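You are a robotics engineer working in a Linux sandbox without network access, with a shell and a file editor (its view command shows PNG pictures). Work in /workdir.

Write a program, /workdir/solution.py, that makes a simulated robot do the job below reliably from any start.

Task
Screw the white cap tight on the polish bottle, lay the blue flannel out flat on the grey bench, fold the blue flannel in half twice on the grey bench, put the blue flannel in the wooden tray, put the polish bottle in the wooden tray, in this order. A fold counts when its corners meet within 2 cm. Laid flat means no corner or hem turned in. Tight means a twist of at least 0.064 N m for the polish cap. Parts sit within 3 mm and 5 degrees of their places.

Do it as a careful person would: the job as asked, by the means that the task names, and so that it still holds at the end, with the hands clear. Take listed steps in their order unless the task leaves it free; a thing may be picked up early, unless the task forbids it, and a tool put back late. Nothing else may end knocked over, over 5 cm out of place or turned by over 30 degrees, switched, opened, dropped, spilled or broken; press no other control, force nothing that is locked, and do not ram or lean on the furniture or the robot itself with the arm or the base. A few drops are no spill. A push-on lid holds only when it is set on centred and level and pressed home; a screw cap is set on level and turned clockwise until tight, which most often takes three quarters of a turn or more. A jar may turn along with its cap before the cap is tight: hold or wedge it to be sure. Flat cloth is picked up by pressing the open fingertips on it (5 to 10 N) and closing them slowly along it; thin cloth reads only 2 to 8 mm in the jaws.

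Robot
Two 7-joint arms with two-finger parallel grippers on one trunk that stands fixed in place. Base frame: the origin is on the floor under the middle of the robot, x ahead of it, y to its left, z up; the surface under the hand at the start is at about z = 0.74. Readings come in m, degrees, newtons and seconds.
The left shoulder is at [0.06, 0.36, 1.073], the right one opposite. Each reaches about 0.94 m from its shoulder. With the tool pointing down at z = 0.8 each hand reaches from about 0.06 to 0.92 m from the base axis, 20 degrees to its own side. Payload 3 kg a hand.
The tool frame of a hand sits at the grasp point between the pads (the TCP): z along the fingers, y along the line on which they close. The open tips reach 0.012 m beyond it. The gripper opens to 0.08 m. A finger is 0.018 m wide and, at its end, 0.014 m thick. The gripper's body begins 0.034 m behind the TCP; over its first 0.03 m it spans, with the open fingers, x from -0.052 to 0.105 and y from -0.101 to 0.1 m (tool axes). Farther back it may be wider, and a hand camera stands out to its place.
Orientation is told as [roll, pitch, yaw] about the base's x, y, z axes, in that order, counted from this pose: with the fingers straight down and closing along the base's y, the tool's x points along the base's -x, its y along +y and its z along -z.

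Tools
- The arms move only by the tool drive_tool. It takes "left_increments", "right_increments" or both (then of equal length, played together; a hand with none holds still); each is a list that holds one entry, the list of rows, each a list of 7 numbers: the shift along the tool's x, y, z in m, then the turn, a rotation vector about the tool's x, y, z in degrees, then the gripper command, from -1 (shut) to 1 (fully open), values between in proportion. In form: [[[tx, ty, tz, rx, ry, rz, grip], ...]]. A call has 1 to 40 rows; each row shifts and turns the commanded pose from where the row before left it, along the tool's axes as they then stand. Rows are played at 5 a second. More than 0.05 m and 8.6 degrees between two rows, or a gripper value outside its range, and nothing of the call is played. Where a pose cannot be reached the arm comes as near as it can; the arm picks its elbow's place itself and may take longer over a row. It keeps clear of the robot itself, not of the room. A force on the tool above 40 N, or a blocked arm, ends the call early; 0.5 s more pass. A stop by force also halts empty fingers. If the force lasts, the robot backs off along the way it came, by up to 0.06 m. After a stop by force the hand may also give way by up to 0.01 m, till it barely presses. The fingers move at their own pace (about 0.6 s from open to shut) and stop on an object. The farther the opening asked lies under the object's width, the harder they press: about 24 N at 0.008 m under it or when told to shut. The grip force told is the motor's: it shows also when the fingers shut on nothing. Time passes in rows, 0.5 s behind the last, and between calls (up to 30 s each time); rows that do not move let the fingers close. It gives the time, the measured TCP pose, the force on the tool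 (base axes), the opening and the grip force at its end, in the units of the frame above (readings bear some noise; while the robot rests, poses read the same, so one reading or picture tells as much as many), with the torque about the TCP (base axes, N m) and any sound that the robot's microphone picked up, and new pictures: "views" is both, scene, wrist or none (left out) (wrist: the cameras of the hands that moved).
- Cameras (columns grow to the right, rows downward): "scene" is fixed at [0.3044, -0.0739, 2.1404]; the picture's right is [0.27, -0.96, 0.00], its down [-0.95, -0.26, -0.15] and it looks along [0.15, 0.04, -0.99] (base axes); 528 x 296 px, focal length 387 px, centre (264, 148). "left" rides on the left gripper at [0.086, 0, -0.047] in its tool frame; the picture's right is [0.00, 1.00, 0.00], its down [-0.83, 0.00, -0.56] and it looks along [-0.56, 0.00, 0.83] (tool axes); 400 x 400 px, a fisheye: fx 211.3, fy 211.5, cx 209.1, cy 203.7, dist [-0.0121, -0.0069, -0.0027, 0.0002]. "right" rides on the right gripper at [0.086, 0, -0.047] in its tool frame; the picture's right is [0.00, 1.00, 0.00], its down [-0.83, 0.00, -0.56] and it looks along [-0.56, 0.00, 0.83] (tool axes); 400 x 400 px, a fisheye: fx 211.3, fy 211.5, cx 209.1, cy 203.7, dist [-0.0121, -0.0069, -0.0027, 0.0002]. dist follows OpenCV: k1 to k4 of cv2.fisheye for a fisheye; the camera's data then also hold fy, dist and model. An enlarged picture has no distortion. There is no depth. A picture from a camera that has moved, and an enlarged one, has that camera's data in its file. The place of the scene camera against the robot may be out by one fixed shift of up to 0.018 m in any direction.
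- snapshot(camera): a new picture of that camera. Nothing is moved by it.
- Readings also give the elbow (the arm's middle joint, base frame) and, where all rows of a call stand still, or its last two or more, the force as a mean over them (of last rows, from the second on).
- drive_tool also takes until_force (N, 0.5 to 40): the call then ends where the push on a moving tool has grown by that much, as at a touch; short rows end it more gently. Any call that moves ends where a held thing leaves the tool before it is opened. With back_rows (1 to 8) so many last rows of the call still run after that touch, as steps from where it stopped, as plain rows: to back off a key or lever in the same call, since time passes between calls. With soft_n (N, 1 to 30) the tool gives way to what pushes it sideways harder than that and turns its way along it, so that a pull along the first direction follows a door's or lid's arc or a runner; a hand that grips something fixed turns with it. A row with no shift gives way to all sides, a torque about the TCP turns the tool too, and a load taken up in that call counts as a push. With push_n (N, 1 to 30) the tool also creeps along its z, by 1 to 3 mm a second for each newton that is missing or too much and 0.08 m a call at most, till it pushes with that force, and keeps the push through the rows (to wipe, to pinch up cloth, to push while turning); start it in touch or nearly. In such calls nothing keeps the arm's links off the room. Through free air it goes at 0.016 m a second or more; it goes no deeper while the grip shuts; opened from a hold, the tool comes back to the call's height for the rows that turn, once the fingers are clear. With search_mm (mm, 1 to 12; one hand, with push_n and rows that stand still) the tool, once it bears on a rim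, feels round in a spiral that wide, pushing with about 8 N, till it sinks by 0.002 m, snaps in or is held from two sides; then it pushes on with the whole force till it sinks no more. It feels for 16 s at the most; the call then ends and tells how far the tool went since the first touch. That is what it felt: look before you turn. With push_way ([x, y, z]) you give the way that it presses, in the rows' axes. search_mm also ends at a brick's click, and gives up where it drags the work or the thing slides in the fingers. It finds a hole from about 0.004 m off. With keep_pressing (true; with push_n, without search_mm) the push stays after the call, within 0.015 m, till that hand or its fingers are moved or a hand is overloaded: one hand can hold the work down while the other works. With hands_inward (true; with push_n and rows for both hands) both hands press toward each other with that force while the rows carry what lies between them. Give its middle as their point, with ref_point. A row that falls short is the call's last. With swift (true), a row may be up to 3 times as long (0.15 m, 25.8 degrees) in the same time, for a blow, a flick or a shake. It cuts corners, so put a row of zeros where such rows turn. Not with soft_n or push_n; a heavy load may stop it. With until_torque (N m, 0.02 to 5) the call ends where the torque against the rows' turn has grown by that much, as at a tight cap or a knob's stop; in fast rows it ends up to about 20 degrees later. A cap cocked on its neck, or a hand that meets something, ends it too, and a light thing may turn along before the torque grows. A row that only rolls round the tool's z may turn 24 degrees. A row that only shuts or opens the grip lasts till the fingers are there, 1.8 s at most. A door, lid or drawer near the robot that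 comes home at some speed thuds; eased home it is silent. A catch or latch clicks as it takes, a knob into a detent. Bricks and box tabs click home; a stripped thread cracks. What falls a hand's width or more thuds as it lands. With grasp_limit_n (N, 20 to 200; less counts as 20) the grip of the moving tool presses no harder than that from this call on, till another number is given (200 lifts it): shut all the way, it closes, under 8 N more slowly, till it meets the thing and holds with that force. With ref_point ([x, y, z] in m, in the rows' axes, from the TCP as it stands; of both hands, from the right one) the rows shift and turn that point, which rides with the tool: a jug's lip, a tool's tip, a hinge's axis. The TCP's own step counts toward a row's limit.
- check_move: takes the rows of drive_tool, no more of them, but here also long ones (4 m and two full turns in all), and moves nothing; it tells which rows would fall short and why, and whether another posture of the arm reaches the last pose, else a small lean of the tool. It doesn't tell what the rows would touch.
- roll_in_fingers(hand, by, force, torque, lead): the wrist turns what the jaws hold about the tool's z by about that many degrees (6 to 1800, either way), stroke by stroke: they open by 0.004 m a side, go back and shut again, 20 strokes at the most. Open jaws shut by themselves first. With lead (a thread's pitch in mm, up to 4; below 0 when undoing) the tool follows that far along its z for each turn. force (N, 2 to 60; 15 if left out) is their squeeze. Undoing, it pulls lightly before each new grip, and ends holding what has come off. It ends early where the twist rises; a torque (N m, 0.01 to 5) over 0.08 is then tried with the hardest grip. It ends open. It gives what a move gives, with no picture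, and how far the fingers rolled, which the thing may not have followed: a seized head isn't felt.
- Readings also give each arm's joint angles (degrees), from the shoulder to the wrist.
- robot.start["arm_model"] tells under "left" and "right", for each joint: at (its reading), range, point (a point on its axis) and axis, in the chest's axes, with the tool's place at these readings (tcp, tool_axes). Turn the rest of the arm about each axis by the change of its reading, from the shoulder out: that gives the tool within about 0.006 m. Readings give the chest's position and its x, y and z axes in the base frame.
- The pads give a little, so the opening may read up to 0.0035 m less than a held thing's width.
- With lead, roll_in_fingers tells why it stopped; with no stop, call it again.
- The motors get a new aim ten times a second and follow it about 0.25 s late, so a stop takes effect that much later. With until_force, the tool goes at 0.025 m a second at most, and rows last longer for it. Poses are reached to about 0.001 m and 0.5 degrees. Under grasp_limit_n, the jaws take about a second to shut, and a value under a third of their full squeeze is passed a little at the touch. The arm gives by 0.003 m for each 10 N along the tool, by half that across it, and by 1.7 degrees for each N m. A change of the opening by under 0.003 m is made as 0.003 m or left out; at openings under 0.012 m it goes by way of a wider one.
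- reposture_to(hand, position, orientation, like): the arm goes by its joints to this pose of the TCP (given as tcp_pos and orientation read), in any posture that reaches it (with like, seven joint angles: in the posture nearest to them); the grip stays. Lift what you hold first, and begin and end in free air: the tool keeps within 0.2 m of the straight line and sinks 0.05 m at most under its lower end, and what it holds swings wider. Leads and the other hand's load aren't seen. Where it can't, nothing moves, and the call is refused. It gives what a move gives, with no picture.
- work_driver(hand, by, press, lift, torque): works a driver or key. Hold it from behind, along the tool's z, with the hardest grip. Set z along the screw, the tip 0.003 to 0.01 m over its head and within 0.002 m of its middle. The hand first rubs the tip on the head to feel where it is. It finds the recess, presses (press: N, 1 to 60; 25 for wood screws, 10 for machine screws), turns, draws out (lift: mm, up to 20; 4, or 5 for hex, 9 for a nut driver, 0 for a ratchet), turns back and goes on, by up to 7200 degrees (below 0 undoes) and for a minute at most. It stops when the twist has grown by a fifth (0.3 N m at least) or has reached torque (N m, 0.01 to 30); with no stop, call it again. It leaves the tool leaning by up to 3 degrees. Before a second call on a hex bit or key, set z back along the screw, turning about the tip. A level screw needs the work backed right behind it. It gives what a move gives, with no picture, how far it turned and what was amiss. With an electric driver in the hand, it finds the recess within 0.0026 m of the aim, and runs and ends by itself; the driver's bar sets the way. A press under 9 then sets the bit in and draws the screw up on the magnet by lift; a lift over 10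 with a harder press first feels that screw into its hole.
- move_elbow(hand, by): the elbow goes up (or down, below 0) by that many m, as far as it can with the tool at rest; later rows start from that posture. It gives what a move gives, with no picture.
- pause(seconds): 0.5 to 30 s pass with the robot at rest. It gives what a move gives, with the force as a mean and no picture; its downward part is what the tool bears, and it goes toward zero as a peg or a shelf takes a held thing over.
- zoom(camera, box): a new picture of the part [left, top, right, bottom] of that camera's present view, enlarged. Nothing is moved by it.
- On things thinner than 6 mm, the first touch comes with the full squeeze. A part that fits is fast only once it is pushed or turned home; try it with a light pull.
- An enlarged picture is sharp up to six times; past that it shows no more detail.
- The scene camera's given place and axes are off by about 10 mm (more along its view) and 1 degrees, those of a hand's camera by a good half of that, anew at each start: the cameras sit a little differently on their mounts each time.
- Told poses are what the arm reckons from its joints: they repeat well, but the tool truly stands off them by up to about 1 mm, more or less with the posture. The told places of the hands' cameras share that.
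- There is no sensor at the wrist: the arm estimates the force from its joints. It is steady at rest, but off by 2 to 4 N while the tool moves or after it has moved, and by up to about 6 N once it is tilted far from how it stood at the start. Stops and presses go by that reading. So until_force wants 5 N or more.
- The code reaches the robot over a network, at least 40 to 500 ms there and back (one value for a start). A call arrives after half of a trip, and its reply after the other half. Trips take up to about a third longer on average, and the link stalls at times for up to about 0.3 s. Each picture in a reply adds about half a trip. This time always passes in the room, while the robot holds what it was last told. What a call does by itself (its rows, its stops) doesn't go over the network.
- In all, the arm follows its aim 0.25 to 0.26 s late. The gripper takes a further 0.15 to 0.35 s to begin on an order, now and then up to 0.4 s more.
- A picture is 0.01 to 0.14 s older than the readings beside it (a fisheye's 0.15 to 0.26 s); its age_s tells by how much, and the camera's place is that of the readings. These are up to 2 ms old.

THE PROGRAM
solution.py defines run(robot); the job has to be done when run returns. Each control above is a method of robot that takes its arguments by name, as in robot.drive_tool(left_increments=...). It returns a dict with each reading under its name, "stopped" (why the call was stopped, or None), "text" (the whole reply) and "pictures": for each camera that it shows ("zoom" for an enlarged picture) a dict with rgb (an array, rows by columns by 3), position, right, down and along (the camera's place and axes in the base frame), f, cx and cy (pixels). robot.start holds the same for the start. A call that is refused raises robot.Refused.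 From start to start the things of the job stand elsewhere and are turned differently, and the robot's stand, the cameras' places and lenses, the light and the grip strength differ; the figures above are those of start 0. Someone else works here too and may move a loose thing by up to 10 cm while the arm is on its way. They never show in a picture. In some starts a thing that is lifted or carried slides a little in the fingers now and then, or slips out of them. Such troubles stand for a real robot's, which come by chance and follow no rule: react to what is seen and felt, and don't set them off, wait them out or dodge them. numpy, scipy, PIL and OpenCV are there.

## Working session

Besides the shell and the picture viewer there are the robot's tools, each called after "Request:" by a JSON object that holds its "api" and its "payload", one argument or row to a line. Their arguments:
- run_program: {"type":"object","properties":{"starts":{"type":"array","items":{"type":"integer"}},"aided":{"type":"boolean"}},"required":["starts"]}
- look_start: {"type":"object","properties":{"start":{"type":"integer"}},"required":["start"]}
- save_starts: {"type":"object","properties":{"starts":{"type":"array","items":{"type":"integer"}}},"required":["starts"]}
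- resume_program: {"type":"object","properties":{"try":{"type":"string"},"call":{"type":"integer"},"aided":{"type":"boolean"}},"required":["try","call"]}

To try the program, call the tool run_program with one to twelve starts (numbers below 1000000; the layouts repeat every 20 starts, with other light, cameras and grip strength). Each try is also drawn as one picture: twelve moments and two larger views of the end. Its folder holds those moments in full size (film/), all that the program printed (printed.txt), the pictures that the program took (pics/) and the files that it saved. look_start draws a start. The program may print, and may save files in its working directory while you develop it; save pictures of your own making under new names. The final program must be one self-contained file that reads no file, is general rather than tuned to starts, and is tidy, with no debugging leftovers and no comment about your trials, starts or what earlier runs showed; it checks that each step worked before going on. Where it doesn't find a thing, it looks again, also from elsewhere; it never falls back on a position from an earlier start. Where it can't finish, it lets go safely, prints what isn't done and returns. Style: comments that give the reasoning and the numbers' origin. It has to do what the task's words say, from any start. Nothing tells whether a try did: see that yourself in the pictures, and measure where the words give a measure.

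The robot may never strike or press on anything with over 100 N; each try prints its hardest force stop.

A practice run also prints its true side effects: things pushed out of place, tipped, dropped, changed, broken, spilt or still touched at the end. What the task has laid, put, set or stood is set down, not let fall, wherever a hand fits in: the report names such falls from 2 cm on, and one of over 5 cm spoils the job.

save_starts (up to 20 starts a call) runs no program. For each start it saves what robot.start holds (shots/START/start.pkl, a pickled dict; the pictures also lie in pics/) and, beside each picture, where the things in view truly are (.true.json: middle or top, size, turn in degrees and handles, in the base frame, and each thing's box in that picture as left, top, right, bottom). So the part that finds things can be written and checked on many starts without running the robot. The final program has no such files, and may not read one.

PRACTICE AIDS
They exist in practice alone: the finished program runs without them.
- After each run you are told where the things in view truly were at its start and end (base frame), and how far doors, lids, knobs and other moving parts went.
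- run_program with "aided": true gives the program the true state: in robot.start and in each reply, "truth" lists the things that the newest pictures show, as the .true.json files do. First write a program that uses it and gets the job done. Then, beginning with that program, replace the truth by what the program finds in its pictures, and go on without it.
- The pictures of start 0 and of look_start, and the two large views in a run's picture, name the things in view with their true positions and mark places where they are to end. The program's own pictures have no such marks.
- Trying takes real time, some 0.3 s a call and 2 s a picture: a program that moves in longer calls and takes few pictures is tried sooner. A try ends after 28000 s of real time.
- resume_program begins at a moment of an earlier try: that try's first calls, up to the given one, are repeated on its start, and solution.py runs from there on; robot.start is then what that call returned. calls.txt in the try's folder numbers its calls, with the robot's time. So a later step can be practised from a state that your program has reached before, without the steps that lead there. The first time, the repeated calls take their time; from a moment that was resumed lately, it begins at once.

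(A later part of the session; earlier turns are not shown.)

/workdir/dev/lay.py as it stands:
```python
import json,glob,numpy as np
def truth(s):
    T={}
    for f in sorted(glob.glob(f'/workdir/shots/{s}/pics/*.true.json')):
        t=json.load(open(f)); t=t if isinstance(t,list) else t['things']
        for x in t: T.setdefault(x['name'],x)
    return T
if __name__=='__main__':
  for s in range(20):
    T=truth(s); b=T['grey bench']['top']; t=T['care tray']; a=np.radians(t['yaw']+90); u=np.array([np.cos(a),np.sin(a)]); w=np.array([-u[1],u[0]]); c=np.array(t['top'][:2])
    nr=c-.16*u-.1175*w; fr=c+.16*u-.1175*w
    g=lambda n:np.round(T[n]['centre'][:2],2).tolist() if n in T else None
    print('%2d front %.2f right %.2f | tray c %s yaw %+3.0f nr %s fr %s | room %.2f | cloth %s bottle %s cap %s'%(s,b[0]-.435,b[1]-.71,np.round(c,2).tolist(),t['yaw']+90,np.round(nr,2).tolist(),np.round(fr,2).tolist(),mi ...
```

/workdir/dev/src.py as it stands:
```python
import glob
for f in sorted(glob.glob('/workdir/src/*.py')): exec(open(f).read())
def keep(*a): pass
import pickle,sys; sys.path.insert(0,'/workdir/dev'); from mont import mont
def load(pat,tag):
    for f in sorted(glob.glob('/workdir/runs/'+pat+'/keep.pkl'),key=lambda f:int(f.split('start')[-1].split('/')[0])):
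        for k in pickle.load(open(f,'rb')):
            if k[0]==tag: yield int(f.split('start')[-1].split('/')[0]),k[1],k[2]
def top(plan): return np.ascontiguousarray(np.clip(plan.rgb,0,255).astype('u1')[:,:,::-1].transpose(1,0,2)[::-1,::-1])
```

```bash
cd /workdir; sed -n '/def fold_again/,/def into_tray/p' dev/src_031/c_cloth.py; python3 dev/st.py '033*' 'fold|scoop|pinch|hang|down|tray' 'variant' | head -90; python3 dev/lay.py
```

```text
    def fold_again(self, sheet):
        """Scoops up both plies at the near end and carries them onto the far end."""
        arms = self.arms
        ahead, left = sheet.ahead, sheet.left
        goal = {}
        for hand, k, inset in ((RIGHT, 1, V['inr']), (LEFT, 0, V['inl'])):
            near, far = sheet.corners[k] - SIDE[hand] * inset * left, sheet.corners[3 - k] - SIDE[hand] * inset * left
            near, far = edge_along(sheet.outline, near + 0.05 * ahead, -ahead), edge_along(sheet.outline, far - 0.05 * ahead, ahead)
            edge = self.scoop(hand, near, ahead, bearing(left) - 180 * (hand == LEFT), 0.045, 1.8)
            held = (arms.pose[hand][:2] - edge) @ ahead
            print('# scoop', hand, _r(edge - near, 4), held)  # DEV
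            goal[hand] = far + edge - near - (held + V['short']) * ahead
            if hand == RIGHT:
                arms.must({RIGHT: [moved(arms.pose[RIGHT], z=0.775, lean=left * 28)]})
        start = {h: arms.pose[h] for h in HANDS}

        def stage(hand, share, z, on=0.0):
            q = pose(start[hand][:2] + (goal[hand] - start[hand][:2]) * share + on * ahead, z, start[hand][3],
                     -SIDE[hand] * left * (V['lean'] if hand == RIGHT else 8))
            return kept_over(reaching(hand, q), RIM + 0.004 if hand == LEFT else BENCH + 0.004)

        arms.must({h: [stage(h, share, z) for share, z in [(0.2, 0.805), (0.4, 0.84), (0.5, 0.845), (0.6, 0.84),
                                                           (0.85, 0.80), (1, V['zr'])]] for h in HANDS}, step=0.02, look=True)
        cloth('down')  # DEV
        arms.must({h: [(stage(h, 1, V['zr'], 0.03 * k / 4), 0.06 * k / 4) for k in range(1, 5)] + [None] * 2 for h in HANDS}, look=True)
        cloth('open')  # DEV
        arms.must({RIGHT: [stage(RIGHT, 1, V['zr'], 0.08)], LEFT: [stage(LEFT, 1, V['zr'], 0.06)]}, step=0.01, look=True)
        cloth('wiped')  # DEV
        arms.must({h: [moved(arms.pose[h], -0.02 * outward(h, arms.pose[h]), z=CLEAR)] for h in HANDS})
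        self.middle, self.radius = sheet.middle + ahead * sheet.length / 4, 0.15

    def into_tray(self, sheet):
== 033_start249
  # variant {'drag': 0.04, 'off': 0.0, 'span2': 0.045, 'lean': 28, 'tilt': 6.5, 'zt': 0.818} 0.4159999999999999
  FAILED stopped in row 1 (right hand): the held thing left the tool; the commanded pose is now the measured one
== 033_start274
  # variant {'drag': 0.08, 'off': 0.0, 'span2': 0.045, 'lean': 28, 'tilt': 6.5, 'zt': 0.818} 0.36
 hang    0.09 top222 z33,42,20,28 0-3 (-5,-3) 1-2 (-2,-5) w2.8 w2.8
 down    0.48 top29 z1,3,1,1 0-3 (3,-10) 1-2 (7,25) w2.8 w2.8
 fold1   0.51 top15 z1,3,2,1 0-3 (3,-10) 1-2 (8,24) w29.7
 scoop   0.46 top36 z1,3,2,1 0-3 (8,-7) 1-2 (9,22) w8.0
 pinch   0.43 top31 z1,3,1,1 0-3 (5,-7) 1-2 (6,23) w3.8
 hang    0.12 top186 z63,51,51,47 (5,-5) (62,22) (30,1) at (479,-307) MAX 65 w3.8 w7.3
 down    0.25 top34 z2,1,3,1 (-4,-3) (51,17) (32,-1) at (611,-288) MAX 58 w3.8 w7.3
 fold2   0.27 top35 z2,1,4,1 (-4,-4) (51,16) (32,-2) at (612,-292) MAX 58 w30.4
 scoop   0.24 top51 z2,1,5,1 (-2,-1) (50,14) (31,-3) at (617,-298) MAX 54 w4.2
 down    0.24 top52 z6,6,9,6 (-5,1) (58,-11) (32,-12) at (523,-40) MAX 64 w4.2
 tray    0.28 top36 z6,6,9,6 (-5,1) (58,-11) (32,-12) at (523,-40) MAX 64 w30.4
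== 033_start290
  # variant {'drag': 0.04, 'off': 0.0, 'span2': 0.035, 'lean': 28, 'tilt': 6.5, 'zt': 0.818} 0.36
 hang    0.08 top223 z32,22,25,31 0-3 (-14,-11) 1-2 (-7,-13) w2.9 w2.3
 down    0.48 top29 z1,2,1,1 0-3 (-10,-7) 1-2 (-11,-9) w2.9 w2.3
 fold1   0.5 top18 z1,2,1,1 0-3 (-10,-7) 1-2 (-11,-9) w30.2
 scoop   0.47 top32 z1,1,2,1 0-3 (-3,-13) 1-2 (-26,-10) w2.9
 pinch   0.45 top33 z1,2,3,1 0-3 (-3,-11) 1-2 (-23,-9) w3.5
 hang    0.14 top185 z30,62,1,1 (20,-73) (79,-103) (61,7) at (413,-291) MAX 143 w3.5 w2.9
 down    0.29 top36 z1,1,1,21 (16,-86) (117,-137) (14,-5) at (486,-274) MAX 181 w3.5 w2.9
 fold2   0.31 top38 z1,1,1,21 (17,-86) (121,-137) (14,-4) at (482,-276) MAX 183 w29.9
 scoop   0.28 top55 z1,1,1,25 (13,-78) (124,-132) (10,-7) at (482,-283) MAX 182 w8.1
 down    0.27 top55 z6,1,1,20 (-19,-78) (31,-224) (45,-206) at (468,2) MAX 226 w8.1
 tray    0.3 top53 z6,1,1,13 (-14,-78) (37,-222) (51,-204) at (462,0) MAX 225 w36.0
== 033_start307
  # variant {'drag': 0.08, 'off': 0.0, 'span2': 0.035, 'lean': 28, 'tilt': 6.5, 'zt': 0.818} 0.3819999999999999
 hang    0.09 top223 z32,31,26,29 0-3 (-15,-13) 1-2 (-11,-5) w2.4 w2.4
 down    0.49 top29 z1,1,1,1 0-3 (-11,-14) 1-2 (-10,-5) w2.4 w2.4
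 fold1   0.51 top18 z1,1,1,1 0-3 (-11,-14) 1-2 (-10,-5) w30.6
 scoop   0.48 top35 z1,1,1,3 0-3 (-3,-15) 1-2 (-14,-6) w2.4
 pinch   0.46 top28 z1,3,1,1 0-3 (-4,-12) 1-2 (-14,-3) w2.4
 hang    0.19 top183 z54,54,2,8 (60,-142) (87,-135) (160,-5) at (453,-246) MAX 177 w2.4 w2.4
 down    0.34 top40 z1,12,1,8 (107,-148) (171,-149) (173,-30) at (502,-208) MAX 226 w2.4 w2.4
 fold2   0.35 top40 z1,11,1,7 (108,-150) (172,-152) (173,-31) at (502,-208) MAX 229 w30.3
 scoop   0.33 top53 z1,12,1,5 (99,-159) (167,-167) (167,-49) at (508,-204) MAX 236 w4.1
 down    0.31 top51 z7,35,6,19 (104,-105) (183,-74) (128,-63) at (567,-3) MAX 198 w4.1
 tray    0.33 top53 z7,35,6,18 (105,-105) (184,-73) (129,-62) at (566,-4) MAX 198 w30.3
== 033_start324
  # variant {'drag': 0.04, 'off': 0.0, 'span2': 0.045, 'lean': 34, 'tilt': 6.5, 'zt': 0.818} 0.36
 hang    0.08 top220 z43,40,32,31 0-3 (-15,-1) 1-2 (-9,-4) w3.0 w2.6
 down    0.47 top29 z4,5,4,1 0-3 (-16,12) 1-2 (-6,6) w3.0 w2.6
 fold1   0.51 top15 z1,5,4,1 0-3 (-15,13) 1-2 (-7,6) w29.7
 scoop   0.47 top36 z1,4,1,1 0-3 (-12,9) 1-2 (-7,6) w9.6
 pinch   0.43 top38 z1,4,3,1 0-3 (-12,11) 1-2 (-7,5) w4.0
 hang    0.1 top186 z54,53,37,63 (-6,9) (30,12) (25,14) at (464,-376) MAX 38 w3.6 w9.2
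 down    0.25 top38 z16,1,1,1 (-22,-2) (49,-16) (17,-14) at (536,-344) MAX 73 w3.6 w9.2
 fold2   0.26 top33 z15,1,1,1 (-21,-2) (47,-14) (16,-13) at (536,-345) MAX 70 w30.4
 scoop   0.23 top46 z7,1,1,1 (-11,-3) (54,-19) (22,-17) at (529,-346) MAX 67 w7.3
 down    0.22 top46 z6,6,6,6 (-4,-15) (51,-19) (19,-12) at (478,-92) MAX 55 w7.3
 tray    0.26 top39 z6,6,6,6 (-4,-14) (51,-18) (19,-11) at (478,-93) MAX 55 w36.0
== 033_start353
  # variant {'drag': 0.08, 'off': 0.0, 'span2': 0.045, 'lean': 34, 'tilt': 6.5, 'zt': 0.818} 0.43
 hang    0.09 top222 z31,27,26,28 0-3 (-12,-20) 1-2 (-6,-13) w2.4 w2.6
 down    0.49 top28 z2,1,1,1 0-3 (-9,-4) 1-2 (-6,-7) w2.4 w2.6
 fold1   0.5 top16 z2,1,1,1 0-3 (-9,-4) 1-2 (-6,-7) w29.5
 scoop   0.46 top37 z2,2,1,1 0-3 (-8,-5) 1-2 (-1,-2) w2.9
 pinch   0.44 top36 z2,2,1,1 0-3 (-10,-3) 1-2 (0,-2) w3.6
 hang    0.12 top183 z65,66,63,59 (-5,-13) (91,10) (88,14) at (515,-287) MAX 98 w3.8 w2.9
 down    0.27 top40 z3,1,2,1 (-3,-12) (129,-1) (59,-32) at (638,-247) MAX 132 w3.8 w2.9
 fold2   0.28 top38 z3,1,3,1 (-5,-12) (129,0) (59,-32) at (638,-248) MAX 134 w30.0
 scoop   0.25 top43 z3,1,2,1 (-6,-10) (129,3) (61,-31) at (638,-255) MAX 135 w3.6
 down    0.28 top47 z24,1,1,6 (-5,3) (193,-29) (179,-81) at (580,-2) MAX 203 w3.6
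 tray    0.31 top46 z23,1,1,6 (-5,3) (193,-29) (181,-78) at (580,-2) MAX 204 w30.0
== 033_start378
  # variant {'drag': 0.04, 'off': 0.0, 'span2': 0.045, 'lean': 28, 'tilt': 6.5, 'zt': 0.828} 0.4179999999999999
  FAILED stopped in row 1 (left hand): the held thing left the tool; the commanded pose is now the measured one
== 033_start392
  # variant {'drag': 0.08, 'off': 0.0, 'span2': 0.045, 'lean': 28, 'tilt': 6.5, 'zt': 0.828} 0.43
== 033_start403
  # variant {'drag': 0.04, 'off': 0.0, 'span2': 0.035, 'lean': 28, 'tilt': 6.5, 'zt': 0.828} 0.43
== 033_start437
  # variant {'drag': 0.08, 'off': 0.0, 'span2': 0.035, 'lean': 28, 'tilt': 6.5, 'zt': 0.828} 0.36
 hang    0.09 top222 z31,25,26,27 0-3 (-17,-3) 1-2 (-11,-10) w2.6 w2.4
 down    0.49 top29 z1,4,3,1 0-3 (-13,-5) 1-2 (-12,-6) w2.8 w2.4
 fold1   0.5 top20 z1,5,4,1 0-3 (-13,-5) 1-2 (-12,-6) w30.4
 scoop   0.48 top36 z4,4,3,1 0-3 (-5,-10) 1-2 (-21,-8) w2.8
 pinch   0.46 top29 z6,3,3,1 0-3 (-4,-8) 1-2 (-22,-7) w3.8
 hang    0.16 top198 z68,80,1,1 (-48,-74) (50,-85) (49,17) at (394,-290) MAX 148 w3.8 w2.8
 down    0.29 top32 z1,1,15,1 (30,-86) (106,-124) (36,22) at (474,-272) MAX 163 w4.0 w2.8
 fold2   0.3 top31 z1,1,14,1 (30,-85) (107,-124) (37,22) at (472,-273) MAX 163 w29.8
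 scoop   0.27 top57 z1,1,12,1 (22,-88) (104,-135) (37,18) at (469,-267) MAX 170 w5.0
 down    0.27 top58 z6,36,16,6 (33,-50) (125,-80) (7,28) at (485,-60) MAX 161 w5.0
 tray    0.3 top40 z6,36,15,6 (34,-49) (126,-76) (7,29) at (485,-63) MAX 160 w35.6
== 033_start456
  # variant {'drag': 0.04, 'off': 0.0, 'span2': 0.045, 'lean': 34, 'tilt': 6.5, 'zt': 0.828} 0.43
 0 front 0.31 right -0.59 | tray c [0.64, -0.01] yaw -12 nr [0.46, -0.1] fr [0.77, -0.16] | room 0.43 | cloth [0.52, -0.34] bottle [0.39, -0.17] cap [0.39, -0.02]
 1 front 0.31 right -0.59 | tray c [0.62, 0.02] yaw  +2 nr [0.46, -0.1] fr [0.78, -0.09] | room 0.49 | cloth [0.58, -0.37] bottle [0.41, 0.14] cap [0.32, -0.17]
 2 front 0.36 right -0.54 | tray c [0.75, 0.08] yaw  -1 nr [0.59, -0.03] fr [0.91, -0.04] | room 0.50 | cloth [0.63, -0.33] bottle [0.52, -0.02] cap [0.5, 0.06]
 3 front 0.41 right -0.49 | tray c [0.71, 0.1] yaw  +3 nr [0.56, -0.02] fr [0.88, -0.0] | room 0.47 | cloth [0.63, -0.26] bottle [0.44, 0.3] cap [0.46, -0.03]
 4 front 0.31 right -0.59 | tray c [0.62, -0.02] yaw  +3 nr [0.46, -0.14] fr [0.78, -0.13] | room 0.45 | cloth [0.53, -0.34] bottle [0.37, -0.09] cap [0.37, -0.02]
 5 front 0.26 right -0.44 | tray c [0.63, 0.15] yaw  +0 nr [0.47, 0.04] fr [0.79, 0.04] | room 0.48 | cloth [0.51, -0.22] bottle [0.4, 0.24] cap [0.41, 0.01]
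 6 front 0.26 right -0.64 | tray c [0.51, -0.06] yaw  +6 nr [0.36, -0.2] fr [0.68, -0.16] | room 0.45 | cloth [0.45, -0.41] bottle [0.39, -0.25] cap [0.3, 0.14]
 7 front 0.31 right -0.59 | tray c [0.72, 0.01] yaw +11 nr [0.58, -0.13] fr [0.9, -0.07] | room 0.46 | cloth [0.6, -0.4] bottle [0.48, -0.01] cap [0.36, 0.11]
 8 front 0.26 right -0.34 | tray c [0.62, 0.26] yaw  +2 nr [0.46, 0.14] fr [0.78, 0.15] | room 0.48 | cloth [0.47, -0.08] bottle [0.4, 0.23] cap [0.44, 0.05]
 9 front 0.36 right -0.54 | tray c [0.72, 0.03] yaw  -2 nr [0.56, -0.08] fr [0.88, -0.09] | room 0.45 | cloth [0.57, -0.32] bottle [0.49, 0.13] cap [0.48, 0.04]
10 front 0.26 right -0.64 | tray c [0.54, -0.04] yaw  -3 nr [0.38, -0.15] fr [0.7, -0.17] | room 0.48 | cloth [0.53, -0.47] bottle [0.32, 0.03] cap [0.32, -0.07]
11 front 0.41 right -0.49 | tray c [0.77, 0.11] yaw +11 nr [0.63, -0.04] fr [0.95, 0.02] | room 0.45 | cloth [0.63, -0.28] bottle [0.55, -0.06] cap [0.5, 0.18]
12 front 0.41 right -0.59 | tray c [0.75, 0.01] yaw  +5 nr [0.6, -0.12] fr [0.92, -0.09] | room 0.47 | cloth [0.68, -0.38] bottle [0.5, 0.05] cap [0.53, -0.1]
13 front 0.41 right -0.49 | tray c [0.72, 0.08] yaw  +5 nr [0.57, -0.05] fr [0.89, -0.02] | room 0.44 | cloth [0.61, -0.26] bottle [0.46, 0.25] cap [0.44, -0.03]
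14 front 0.26 right -0.54 | tray c [0.56, 0.05] yaw  +8 nr [0.42, -0.09] fr [0.73, -0.04] | room 0.45 | cloth [0.54, -0.29] bottle [0.34, -0.01] cap [0.35, 0.17]
15 front 0.26 right -0.44 | tray c [0.61, 0.14] yaw  -7 nr [0.44, 0.04] fr [0.75, -0.0] | room 0.44 | cloth [0.48, -0.21] bottle [0.3, -0.01] cap [0.37, 0.25]
16 front 0.41 right -0.69 | tray c [0.7, -0.09] yaw  -2 nr [0.54, -0.2] fr [0.86, -0.22] | room 0.48 | cloth [0.71, -0.46] bottle [0.49, 0.03] cap [0.46, -0.16]
17 front 0.26 right -0.64 | tray c [0.63, -0.03] yaw  -1 nr [0.47, -0.14] fr [0.79, -0.15] | room 0.50 | cloth [0.5, -0.39] bottle [0.34, 0.04] cap [0.37, -0.28]
18 front 0.36 right -0.54 | tray c [0.73, 0.03] yaw  -1 nr [0.57, -0.08] fr [0.89, -0.09] | room 0.46 | cloth [0.66, -0.28] bottle [0.49, 0.03] cap [0.47, 0.16]
19 front 0.36 right -0.59 | tray c [0.62, -0.02] yaw  -1 nr [0.46, -0.13] fr [0.78, -0.14] | room 0.45 | cloth [0.68, -0.34] bottle [0.44, -0.21] cap [0.43, 0.15]
```

```bash
cd /workdir; for s in 392 403 456; do echo "== $s"; grep -E "take|unpinch|stroke|apart|# sheet|^S look" runs/033_start$s/log.txt | cut -c1-190 | head -24; done; python3 dev/keeps.py 6 260 look '033_start392@0:6' '033_start403@0:6' '033_start456@0:6'
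```

```text
== 392
S look [[0.578, -0.386, 0.741], [0.66, -0.435, 0.752], [0.844, -0.366, 0.741], [0.605, -0.249, 0.741]] 0.31 0.8 sides [0.096, 0.197, 0.266, 0.14]
# sheet [0.212, 0.168, 0.035] [0.022, 0.165, 0.004, 0.016] [0.022, 0.165, 0.004, 0.016] [[0.736, -0.209], [0.464, -0.566], [0.842, -0.342], [0.723, -0.216]]
10 take:723 check every row is in reach
11 take:725 t19+3.7(4) r[0.632, -0.262, 0.86][0, 0, 51] w34.2 F[0, 1, -1]  
take right 90 [0.603, -0.247] [0.773, -0.635] 0.7034663959291589
15 stroke:698 t25+2.6(11) r[0.639, -0.276, 0.753][0, 0, 51] w2.7 F[-2, 2, 8]  
18 unpinch:739 t30+1.6(5) r[0.54, -0.208, 0.757][0, 0, 51] w2.7 F[-2, 0, 2]  
19 unpinch:740 t31+1.4(4) r[0.54, -0.208, 0.755][0, 0, 51] w2.7 F[0, 1, 2] stopped in row 4 (right hand): the force on the tool changed by as much as was asked; the commanded pose now l 
20 stroke:698 t34+2.6(10) r[0.501, -0.176, 0.754][0, 0, 50] w33.9 F[1, -1, 5]  
21 unpinch:742 t34+0.8(3) r[0.5, -0.176, 0.792][0, 0, 50] w34.2 F[0, 0, 0]  
S look [[0.57, -0.388, 0.741], [0.66, -0.44, 0.748], [0.768, -0.143, 0.741], [0.468, -0.149, 0.741]] 0.58 0.796 sides [0.104, 0.316, 0.3, 0.26]
# sheet [0.244, 0.303, 0.044] [0.066, 0.009, 0.032, 0.017] [0.066, 0.009, 0.032, 0.0] [[0.414, -0.108], [0.561, -0.411], [0.677, -0.453], [0.783, -0.137]]
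24 take:723 check every row is in reach
25 take:725 t44+6.6(7) r[0.744, -0.154, 0.858][0, 0, -144] w34.2 F[0, 0, 0]  
take right 0 [0.764, -0.145] [-0.798, -0.602] 0.4146383345479151
29 stroke:698 t50+2.6(8) r[0.73, -0.171, 0.754][0, 0, -143] w2.5 F[2, 2, 6]  
33 take:723 check every row is in reach
34 take:725 t59+6.7(17) l[0.509, -0.14, 0.86][0, 0, -152] w34.0 F[0, -1, 0]  
take left -90 [0.505, -0.135] [0.425, -0.905] 3.0
38 stroke:698 t66+2.6(8) l[0.525, -0.176, 0.754][0, 0, -155] w2.2 F[0, 3, 8]  
apart 0.2419 {'left': 0.0019, 'right': 0.0027}
43 unpinch:739 t80+1.8(7) l[0.678, -0.186, 0.757][-2, 16, 135] w1.9 F[2, 0, 2]  
44 unpinch:740 t81+1.3(4) l[0.678, -0.187, 0.757][-1, 16, 135] w1.9 F[0, 0, 2] stopped in row 3 (left hand): the force on the tool changed by as much as was asked; the commanded pose now li 
45 stroke:698 t84+2.6(10) l[0.714, -0.154, 0.756][-1, 16, 135] w34.8 F[-1, -4, 7]  
== 403
S look [[0.536, -0.249, 0.741], [0.633, -0.281, 0.741], [0.773, -0.258, 0.741], [0.571, -0.128, 0.742]] 0.29 0.815 sides [0.102, 0.142, 0.24, 0.126]
# sheet [0.214, 0.171, 0.029] [0.003, 0.084, 0.001, 0.018] [0.003, 0.084, 0.0, 0.018] [[0.605, -0.132], [0.501, -0.407], [0.772, -0.243], [0.721, -0.116]]
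10 take:723 check every row is in reach
11 take:725 t22+6.8(8) r[0.752, -0.241, 0.859][0, 0, 150] w33.9 F[-1, -2, 0]  
take right 0 [0.769, -0.258] [-0.855, 0.519] 0.41559330469378664
15 stroke:698 t28+2.6(10) r[0.732, -0.235, 0.755][0, 0, 148] w2.5 F[1, -2, 6]  
21 take:723 check every row is in reach
22 take:725 t38+6.1(26) l[0.595, -0.15, 0.86][0, 0, -139] w33.6 F[0, 0, -1]  
take left -90 [0.576, -0.121] [0.658, -0.753] 0.42806840752873493
26 stroke:698 t44+2.6(11) l[0.607, -0.157, 0.754][0, 0, -139] w2.5 F[-1, 4, 8]  
apart 0.2593 {'left': 0.0025, 'right': 0.002}
31 unpinch:739 t60+1.8(7) l[0.748, -0.088, 0.758][-4, 16, 134] w2.5 F[1, 1, 4]  
32 unpinch:740 t61+1.3(5) l[0.749, -0.088, 0.757][-4, 16, 134] w2.5 F[0, 1, 2] stopped in row 4 (left hand): the force on the tool changed by as much as was asked; the commanded pose now li 
33 stroke:698 t64+2.6(10) l[0.783, -0.053, 0.757][-4, 17, 135] w34.7 F[-2, -4, 4]  
34 unpinch:742 t65+1.0(4) l[0.784, -0.051, 0.794][-4, 16, 134] w34.2 F[-1, 0, 0]  
35 unpinch:739 t66+1.8(6) r[0.747, -0.325, 0.756][0, 0, 135] w2.0 F[0, -1, 2]  
36 unpinch:740 t68+1.3(4) r[0.748, -0.325, 0.755][0, 0, 135] w2.0 F[-1, -1, 2] stopped in row 4 (right hand): the force on the tool changed by as much as was asked; the commanded pose now l 
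37 stroke:698 t70+2.6(9) r[0.784, -0.361, 0.755][0, 0, 135] w33.6 F[-4, 1, 4]  
38 unpinch:742 t71+1.0(3) r[0.783, -0.361, 0.792][0, 0, 135] w33.9 F[-1, 0, -1]  
S look [[0.432, -0.038, 0.741], [0.41, -0.352, 0.741], [0.804, -0.383, 0.747], [0.816, -0.081, 0.741]] 0.99 0.751 sides [0.315, 0.395, 0.302, 0.386]
# sheet [0.392, 0.312, 0.003] [0.003, 0.007, 0.004, 0.012] [0.0, 0.0, 0.0, 0.012] [[0.426, -0.04], [0.4, -0.35], [0.798, -0.385], [0.81, -0.072]]
S look [[0.448, -0.046, 0.741], [0.433, -0.359, 0.741], [0.827, -0.385, 0.746], [0.837, -0.081, 0.741]] 0.99 0.75 sides [0.313, 0.395, 0.304, 0.391]
# sheet [0.397, 0.312, 0.004] [0.001, 0.003, 0.001, 0.012] [0.0, 0.0, 0.0, 0.012] [[0.453, -0.048], [0.436, -0.355], [0.834, -0.386], [0.847, -0.07]]
== 456
S look [[0.611, -0.439, 0.741], [0.69, -0.506, 0.741], [0.854, -0.495, 0.741], [0.699, -0.363, 0.741]] 0.3 0.801 sides [0.104, 0.164, 0.204, 0.116]
# sheet [0.11, 0.271, 0.031] [0.202, 0.141, 0.003, 0.049] [0.202, 0.141, 0.0, 0.049] [[0.977, -0.217], [0.472, -0.56], [0.857, -0.487], [0.812, -0.292]]
13 take:723 check every row is in reach
14 take:725 t26+3.5(4) r[0.736, -0.343, 0.86][0, 0, 1] w34.2 F[-1, -1, 0]  
take right 90 [0.725, -0.314] [0.279, -0.96] 2.0733943593843716
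18 stroke:698 t32+2.6(10) r[0.738, -0.357, 0.754][0, 0, 16] w2.8 F[-2, 2, 6]  
21 unpinch:739 t37+1.6(5) r[0.506, -0.294, 0.756][0, 0, 16] w2.6 F[-1, 0, 1]  
22 unpinch:740 t38+1.4(5) r[0.506, -0.294, 0.755][0, 0, 16] w2.6 F[-1, -1, 2] stopped in row 4 (right hand): the force on the tool changed by as much as was asked; the commanded pose now l 
23 stroke:698 t41+2.6(9) r[0.492, -0.245, 0.754][0, 0, 16] w33.9 F[-1, -3, 5]  
24 unpinch:742 t42+0.7(2) r[0.491, -0.244, 0.792][0, 0, 16] w34.0 F[0, -1, 0]  
S look [[0.578, -0.442, 0.741], [0.682, -0.512, 0.747], [0.72, -0.276, 0.741], [0.468, -0.265, 0.743]] 0.44 0.8 sides [0.126, 0.239, 0.252, 0.208]
# sheet [0.233, 0.253, 0.036] [0.091, 0.022, 0.081, 0.009] [0.091, 0.022, 0.081, 0.009] [[0.376, -0.192], [0.605, -0.494], [0.716, -0.593], [0.7, -0.259]]
28 take:723 check every row is in reach
29 take:725 t54+7.2(8) r[0.694, -0.287, 0.859][0, 0, -156] w34.0 F[0, -1, -1]  
take right 0 [0.717, -0.28] [-0.911, -0.413] 0.3141659953293347
33 stroke:698 t60+2.6(7) r[0.676, -0.298, 0.754][0, 0, -156] w2.6 F[1, 0, 6]  
37 take:723 check every row is in reach
38 take:725 t70+6.8(19) l[0.482, -0.244, 0.86][0, 0, -155] w33.5 F[0, 2, 1]  
take left -90 [0.47, -0.219] [0.407, -0.913] 2.033709518266375
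42 stroke:698 t77+2.6(9) l[0.49, -0.261, 0.754][0, 0, -156] w2.4 F[-1, 3, 6]  
apart 0.2293 {'left': 0.0024, 'right': 0.0025}
47 unpinch:739 t90+1.7(8) l[0.59, -0.283, 0.758][1, 17, 136] w2.4 F[0, 2, 6]  
48 unpinch:740 t92+1.4(5) l[0.589, -0.284, 0.757][1, 17, 136] w2.3 F[0, 1, 3] stopped in row 4 (left hand): the force on the tool changed by as much as was asked; the commanded pose now li 
49 stroke:698 t94+2.6(10) l[0.626, -0.248, 0.755][2, 17, 135] w34.5 F[-2, -1, 4]  
```

View /workdir/dev/m.png

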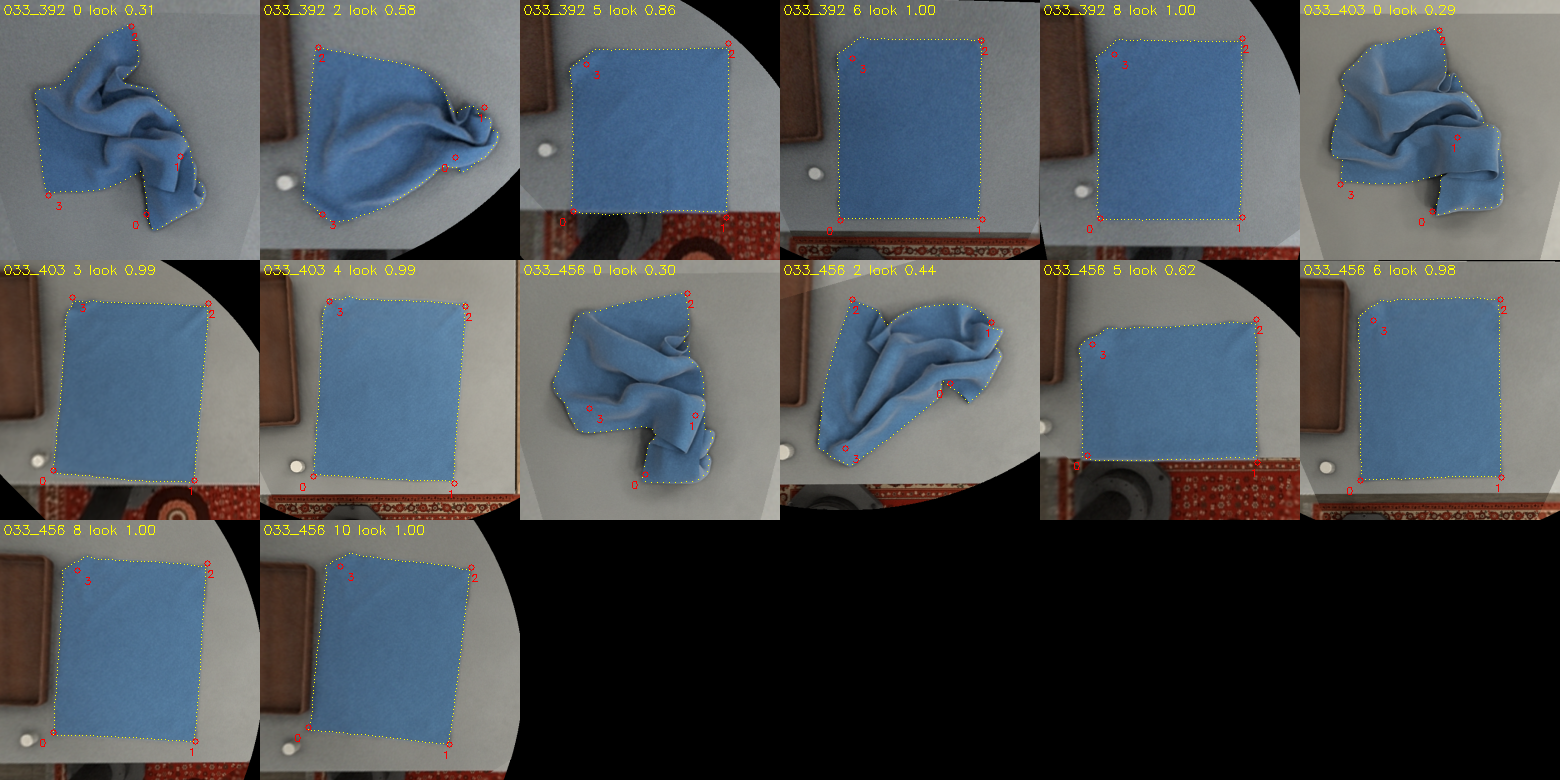

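```bash
cd /workdir; sed -n '/def unpinch/,/def choose_pair/p' dev/src_031/c_cloth.py; ls runs | sed 's/_start.*//' | sort | uniq -c | tail -14 | tr '\n' ' '; for r in 028 031 032 033; do echo; echo "#### $r"; for d in runs/${r}_start*; do echo -n "$(basename $d): "; grep -E "^# sheet" $d/log.txt | sed -E 's/\[\[.*//; s/# sheet//' | awk '{print}' | sed -n '2,3p' | tr -d '\n' | sed 's/0\.0//g; s/, /,/g'; echo; done; done
```

```text
    def unpinch(self, hand, way, span):
        """Sets a pinch down and undoes it: the opening fingertips spread the cloth out again."""
        arms = self.arms
        # coming down inward turns the dangling tip outward, so that it isn't tucked under
        here = moved(arms.pose[hand], way * 0.02, z=BENCH + TIPS + 0.004)
        arms.must({hand: [here]}, step=0.005)
        arms.go({hand: [moved(here, z=BENCH + TIPS - 0.004)]}, step=0.002, until_force=5)
        self.stroke(hand, -way * (span / 2 + 0.024), span, 5)
        arms.must({hand: [moved(arms.pose[hand], up=0.04)]})

    def choose_pair(self, outline):
      6 020       3 021       6 022       6 023       3 024       6 025      12 026      12 027      12 028      12 029      12 030      12 031      12 032      12 033 
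#### 028
028_start114: 
028_start134: 
028_start14: 
028_start154: 
028_start174: 
028_start194: 
028_start214: 
028_start234: 
028_start34: 
028_start54: 
028_start74: 
028_start94: 

#### 031
031_start113:  [0.131,0.195,27] [29,23,16,02]  [0.141,0.311,24] [11,04,82,03] 
031_start134:  [0.389,0.31,03] [02,04,03,04]  [0.317,0.195,03] [01,05,01,08] 
031_start158:  [0.247,0.195,26] [3,2,14,43]  [0.386,0.311,02] [01,05,09,13] 
031_start164:  [0.384,0.308,11] [01,05,16,08]  [0.31,0.39,09] [03,06,18,] 
031_start197:  [0.235,0.185,33] [,39,14,12]  [0.385,0.308,05] [,05,1,05] 
031_start209:  [0.206,0.168,31] [02,85,11,24]  [0.39,0.311,05] [04,06,05,14] 
031_start234:  [0.391,0.31,03] [02,04,04,06]  [0.319,0.197,03] [01,03,15,01] 
031_start27:  [0.245,0.244,23] [33,05,25,12]  [0.392,0.311,03] [03,08,07,1] 
031_start3:  [0.393,0.313,09] [03,14,04,11]  [0.393,0.312,04] [01,1,03,1] 
031_start49:  [0.214,0.166,29] [,93,09,25]  [0.389,0.31,03] [03,04,07,12] 
031_start70:  [0.241,0.233,26] [41,1,19,21]  [0.39,0.31,05] [,05,05,12] 
031_start92:  [0.25,0.295,49] [63,04,32,16]  [0.334,0.313,03] [08,01,08,16] 

#### 032
032_start249: 
032_start274: 
032_start290: 
032_start307: 
032_start324: 
032_start353: 
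032_start378: 
032_start392: 
032_start403: 
032_start437: 
032_start456: 
032_start465: 

#### 033
033_start249:  [0.229,0.159,32] [02,0.108,11,24] [02,0.108,11,24]  [0.199,0.274,2] [19,13,26,06] [19,13,26,06] 
033_start274:  [0.391,0.311,02] [02,06,03,05] [,,,]  [0.315,0.193,03] [01,03,05,04] 
033_start290:  [0.241,0.231,27] [25,18,12,19] [25,18,12,19]  [0.391,0.311,03] [02,05,04,11] [,,,] 
033_start307:  [0.251,0.244,24] [25,03,35,11] [25,03,35,]  [0.392,0.313,02] [03,08,03,11] [,,,] 
033_start324:  [0.389,0.309,02] [04,06,05,11] [,,05,]  [0.317,0.192,01] [03,13,06,03] 
033_start353:  [0.383,0.31,11] [03,14,06,1] [,14,,]  [0.39,0.304,07] [,04,02,09] [,,,] 
033_start378:  [0.242,0.202,26] [41,2,16,27] [41,2,16,27]  [0.378,0.306,04] [08,06,,16] [,06,,] 
033_start392:  [0.244,0.303,44] [66,09,32,17] [66,09,32,]  [0.329,0.313,05] [1,01,02,25] [,,,25] 
033_start403:  [0.392,0.312,03] [03,07,04,12] [,,,12]  [0.397,0.312,04] [01,03,01,12] [,,,12] 
033_start437:  [0.387,0.308,04] [01,05,05,03] [,,,]  [0.315,0.196,02] [03,05,1,02] 
033_start456:  [0.233,0.253,36] [91,22,81,09] [91,22,81,09]  [0.235,0.308,02] [06,01,03,19] [,,,19] 
033_start465:  [0.388,0.313,04] [04,08,03,1] [,,,]  [0.317,0.197,02] [,03,11,02] 
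```

```bash
cd /workdir; cat dev/t9.py; python3 dev/keeps.py 4 390 look '033_start274@-3:-1' '033_start290@-3:-1' '033_start324@-3:-1' '033_start353@-3:-1'
```

```text
exec(open('/workdir/dev/src.py').read())
ims=[];L=[]
for s,(rgb,org,out),T in load('033*','look'):
    f=T['blue flannel']
    if not 0.49<f['lies_open']<0.53: continue
    C=np.array(f['own_corners'])
    if np.linalg.norm(C[0]-C[3])>0.05: continue
    for a,b in((0,3),(1,2)):
        c=((C[a,:2]+C[b,:2])/2-org)*1000; x,y=int(c[0])-35,int(c[1])-25
        p=np.pad(rgb,((60,60),(60,60),(0,0)))[y+60:y+130,x+60:x+130]; im=cv2.resize(np.ascontiguousarray(p[:,:,::-1].transpose(1,0,2)[::-1,::-1]),None,fx=3,fy=3,interpolation=cv2.INTER_CUBIC)
        for i in(a,b):
            q=(C[i,:2]-org)*1000-[x,y]; cv2.circle(im,(int((70-q[1])*3),int((70-q[0])*3)),2,(0,0,255) if i<2 else (0,255,0),-1)
        ims.append(im); L.append(str(s))
mont(ims,'/workdir/dev/m.png',7,1,L)
```

View /workdir/dev/m.png

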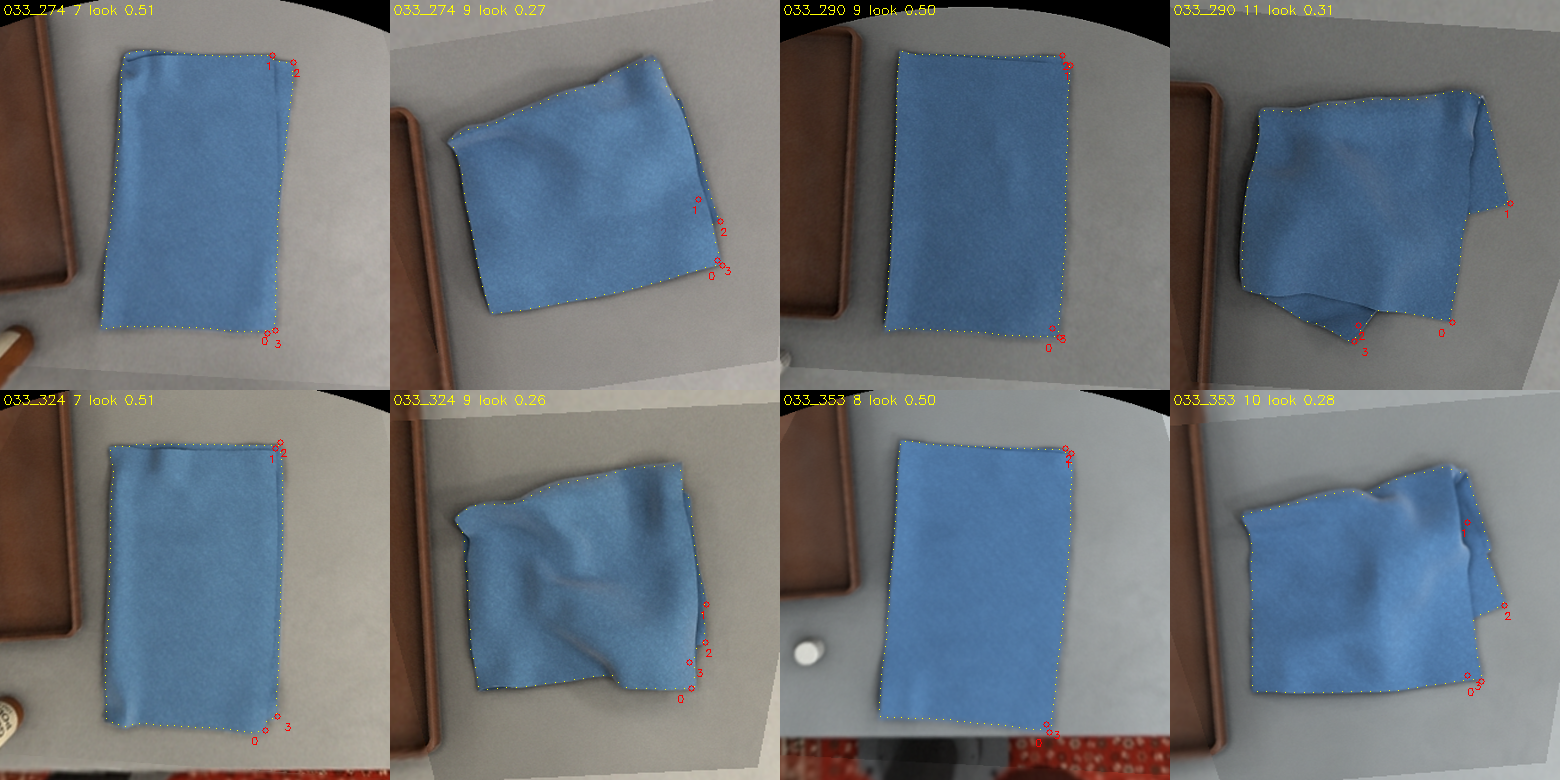

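```bash
cd /workdir; python3 dev/st.py '031*' 'fold1|scoop|down|open|wiped|fold2|tray' 'variant' | grep -v '^ down .*0-3' | cut -c1-150 | head -70; python3 dev/keeps.py 4 390 look '031_start134@-2:' '031_start234@-2:' '031_start27@-2:' '031_start70@-2:'
```

```text
== 031_start3
  # variant {'skew': 0.0, 'inr': 0.02, 'inl': 0.04, 'short': 0.008, 'lean': 14, 'zr': 0.763, 'span': 0.04, 'tilt': 5, 'zt': 0.79} 0.43
  FAILED the flannel is not laid flat
== 031_start27
  # variant {'skew': 0.01, 'inr': 0.02, 'inl': 0.04, 'short': 0.008, 'lean': 14, 'zr': 0.763, 'span': 0.055, 'tilt': 4, 'zt': 0.79} 0.3819999999999999
 fold1   0.5 top26 z10,5,1,1 0-3 (2,-8) 1-2 (4,17) w30.3
 scoop   0.48 top56 z56,5,1,25 0-3 (-1,-7) 1-2 (5,17) w3.3
 scoop   0.45 top56 z44,5,1,21 0-3 (0,-19) 1-2 (5,17) w11.1
  91 fold_again:939 t219+3.9(19) l[0.575, -0.21, 0.825][0, -8, -91] w11. (row 12: the arm would meet the other arm; short by 0.01 m and 0.0 degrees)
  FAILED a pose was out of reach
== 031_start49
  # variant {'skew': 0.02, 'inr': 0.02, 'inl': 0.04, 'short': 0.008, 'lean': 14, 'zr': 0.763, 'span': 0.04, 'tilt': 5, 'zt': 0.79} 0.4159999999999999
 fold1   0.52 top18 z9,2,1,1 0-3 (8,-10) 1-2 (13,26) w30.3
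 scoop   0.49 top51 z42,2,1,23 0-3 (0,-14) 1-2 (12,25) w3.6
 scoop   0.45 top55 z28,2,1,19 0-3 (-1,-21) 1-2 (11,26) w3.2
 down    0.25 top43 z26,2,1,7 (0,-14) (55,13) (44,-12) at (660,-325) MAX 65 w3.4 w3.6
 open    0.26 top29 z3,2,1,23 (19,-16) (42,15) (32,-9) at (680,-329) MAX 49 w59.5 w60.2
 wiped   0.26 top29 z3,3,1,6 (0,-6) (24,23) (13,0) at (698,-341) MAX 37 w59.5 w60.2
 fold2   0.26 top29 z3,2,1,19 (8,-8) (32,21) (21,-3) at (690,-339) MAX 41 w60.2
 scoop   0.24 top57 z6,2,1,20 (8,-9) (33,20) (21,-4) at (685,-340) MAX 42 w3.1
 down    0.22 top48 z5,21,1,17 (11,4) (28,20) (18,-3) at (701,-59) MAX 34 w3.1
 tray    0.24 top40 z5,21,1,17 (11,4) (28,20) (18,-3) at (701,-59) MAX 34 w60.2
== 031_start70
  # variant {'skew': 0.0, 'inr': 0.016, 'inl': 0.05, 'short': 0.008, 'lean': 14, 'zr': 0.763, 'span': 0.055, 'tilt': 4, 'zt': 0.79} 0.36
 fold1   0.52 top15 z9,3,1,1 0-3 (-11,-3) 1-2 (-9,-7) w29.8
 scoop   0.49 top53 z53,3,1,15 0-3 (10,-21) 1-2 (-9,-7) w2.9
 scoop   0.46 top57 z42,3,1,18 0-3 (10,-36) 1-2 (-9,-7) w3.6
 down    0.27 top50 z41,3,1,11 (15,-29) (54,-30) (63,-23) at (605,-372) MAX 67 w3.6 w2.6
 open    0.26 top28 z2,1,1,10 (50,-31) (52,-30) (61,-23) at (609,-371) MAX 65 w60.2 w60.2
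 wiped   0.26 top28 z2,1,1,25 (39,-24) (41,-22) (50,-15) at (620,-379) MAX 57 w60.2 w60.2
 fold2   0.26 top28 z2,1,1,25 (39,-24) (41,-22) (50,-15) at (620,-379) MAX 57 w60.2
 scoop   0.23 top57 z3,2,1,24 (40,-28) (42,-27) (51,-20) at (619,-382) MAX 59 w7.7
 down    0.22 top54 z9,7,6,31 (36,-30) (34,-30) (40,-29) at (633,-116) MAX 55 w7.7
 tray    0.26 top33 z9,7,6,31 (35,-31) (33,-31) (40,-30) at (633,-115) MAX 55 w35.8
== 031_start92
  # variant {'skew': 0.01, 'inr': 0.016, 'inl': 0.05, 'short': 0.008, 'lean': 14, 'zr': 0.763, 'span': 0.04, 'tilt': 5, 'zt': 0.79} 0.43
  FAILED the flannel is not laid flat
== 031_start113
  # variant {'skew': 0.02, 'inr': 0.016, 'inl': 0.05, 'short': 0.008, 'lean': 14, 'zr': 0.763, 'span': 0.055, 'tilt': 4, 'zt': 0.79} 0.43
  FAILED the flannel is not laid flat
== 031_start134
  # variant {'skew': 0.0, 'inr': 0.02, 'inl': 0.04, 'short': 0.008, 'lean': 14, 'zr': 0.763, 'span': 0.04, 'tilt': 5, 'zt': 0.805} 0.36
 fold1   0.51 top23 z7,3,1,1 0-3 (-5,-7) 1-2 (-4,9) w30.5
 scoop   0.47 top46 z42,4,1,25 0-3 (-1,-5) 1-2 (-17,2) w2.2
  60 scoop:903 t149+3.5(16) l[0.374, -0.142, 0.931][2, 0, -94] w45.4 F[- (row 12: the arm would meet the other arm; short by 0.005 m and 1.0 degrees)
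  FAILED a pose was out of reach
== 031_start158
  # variant {'skew': 0.01, 'inr': 0.02, 'inl': 0.04, 'short': 0.008, 'lean': 14, 'zr': 0.763, 'span': 0.055, 'tilt': 4, 'zt': 0.805} 0.417999999999999
  FAILED the flannel is not laid flat
== 031_start164
  # variant {'skew': 0.02, 'inr': 0.02, 'inl': 0.04, 'short': 0.008, 'lean': 14, 'zr': 0.763, 'span': 0.04, 'tilt': 5, 'zt': 0.805} 0.36
  FAILED the flannel is not laid flat
== 031_start197
  # variant {'skew': 0.0, 'inr': 0.016, 'inl': 0.05, 'short': 0.008, 'lean': 14, 'zr': 0.763, 'span': 0.055, 'tilt': 4, 'zt': 0.805} 0.36
 fold1   0.5 top21 z5,4,2,1 0-3 (3,-9) 1-2 (8,20) w29.5
 scoop   0.48 top41 z41,4,2,25 0-3 (-3,-10) 1-2 (8,19) w11.1
  86 scoop:903 t191+3.7(16) l[0.379, -0.178, 0.936][2, 0, -85] w45.1 F[0 (row 14: the arm would meet the other arm; short by 0.043 m and 7.0 degrees)
  FAILED a pose was out of reach
== 031_start209
  # variant {'skew': 0.01, 'inr': 0.016, 'inl': 0.05, 'short': 0.008, 'lean': 14, 'zr': 0.763, 'span': 0.04, 'tilt': 5, 'zt': 0.805} 0.415999999999999
 fold1   0.52 top18 z1,6,3,1 0-3 (6,-17) 1-2 (3,14) w30.2
 scoop   0.48 top54 z54,5,2,25 0-3 (0,-20) 1-2 (5,13) w2.9
 scoop   0.45 top58 z45,6,2,27 0-3 (0,-30) 1-2 (5,14) w4.3
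  111 fold_again:939 t270+4.0(20) l[0.597, -0.176, 0.835][0, -8, -92] w4 (row 11: the arm would meet the other arm; short by 0.01 m and 0.0 degrees)
  FAILED a pose was out of reach
== 031_start234
  # variant {'skew': 0.02, 'inr': 0.016, 'inl': 0.05, 'short': 0.008, 'lean': 14, 'zr': 0.763, 'span': 0.055, 'tilt': 4, 'zt': 0.805} 0.36
 fold1   0.52 top17 z9,1,3,2 0-3 (11,-5) 1-2 (15,29) w29.8
 scoop   0.49 top55 z55,1,3,24 0-3 (-3,-1) 1-2 (15,28) w3.5
  60 scoop:903 t150+3.8(14) l[0.373, -0.142, 0.933][2, 0, -91] w44.8 F[0 (row 13: the arm would meet the other arm; short by 0.022 m and 4.0 degrees)
```

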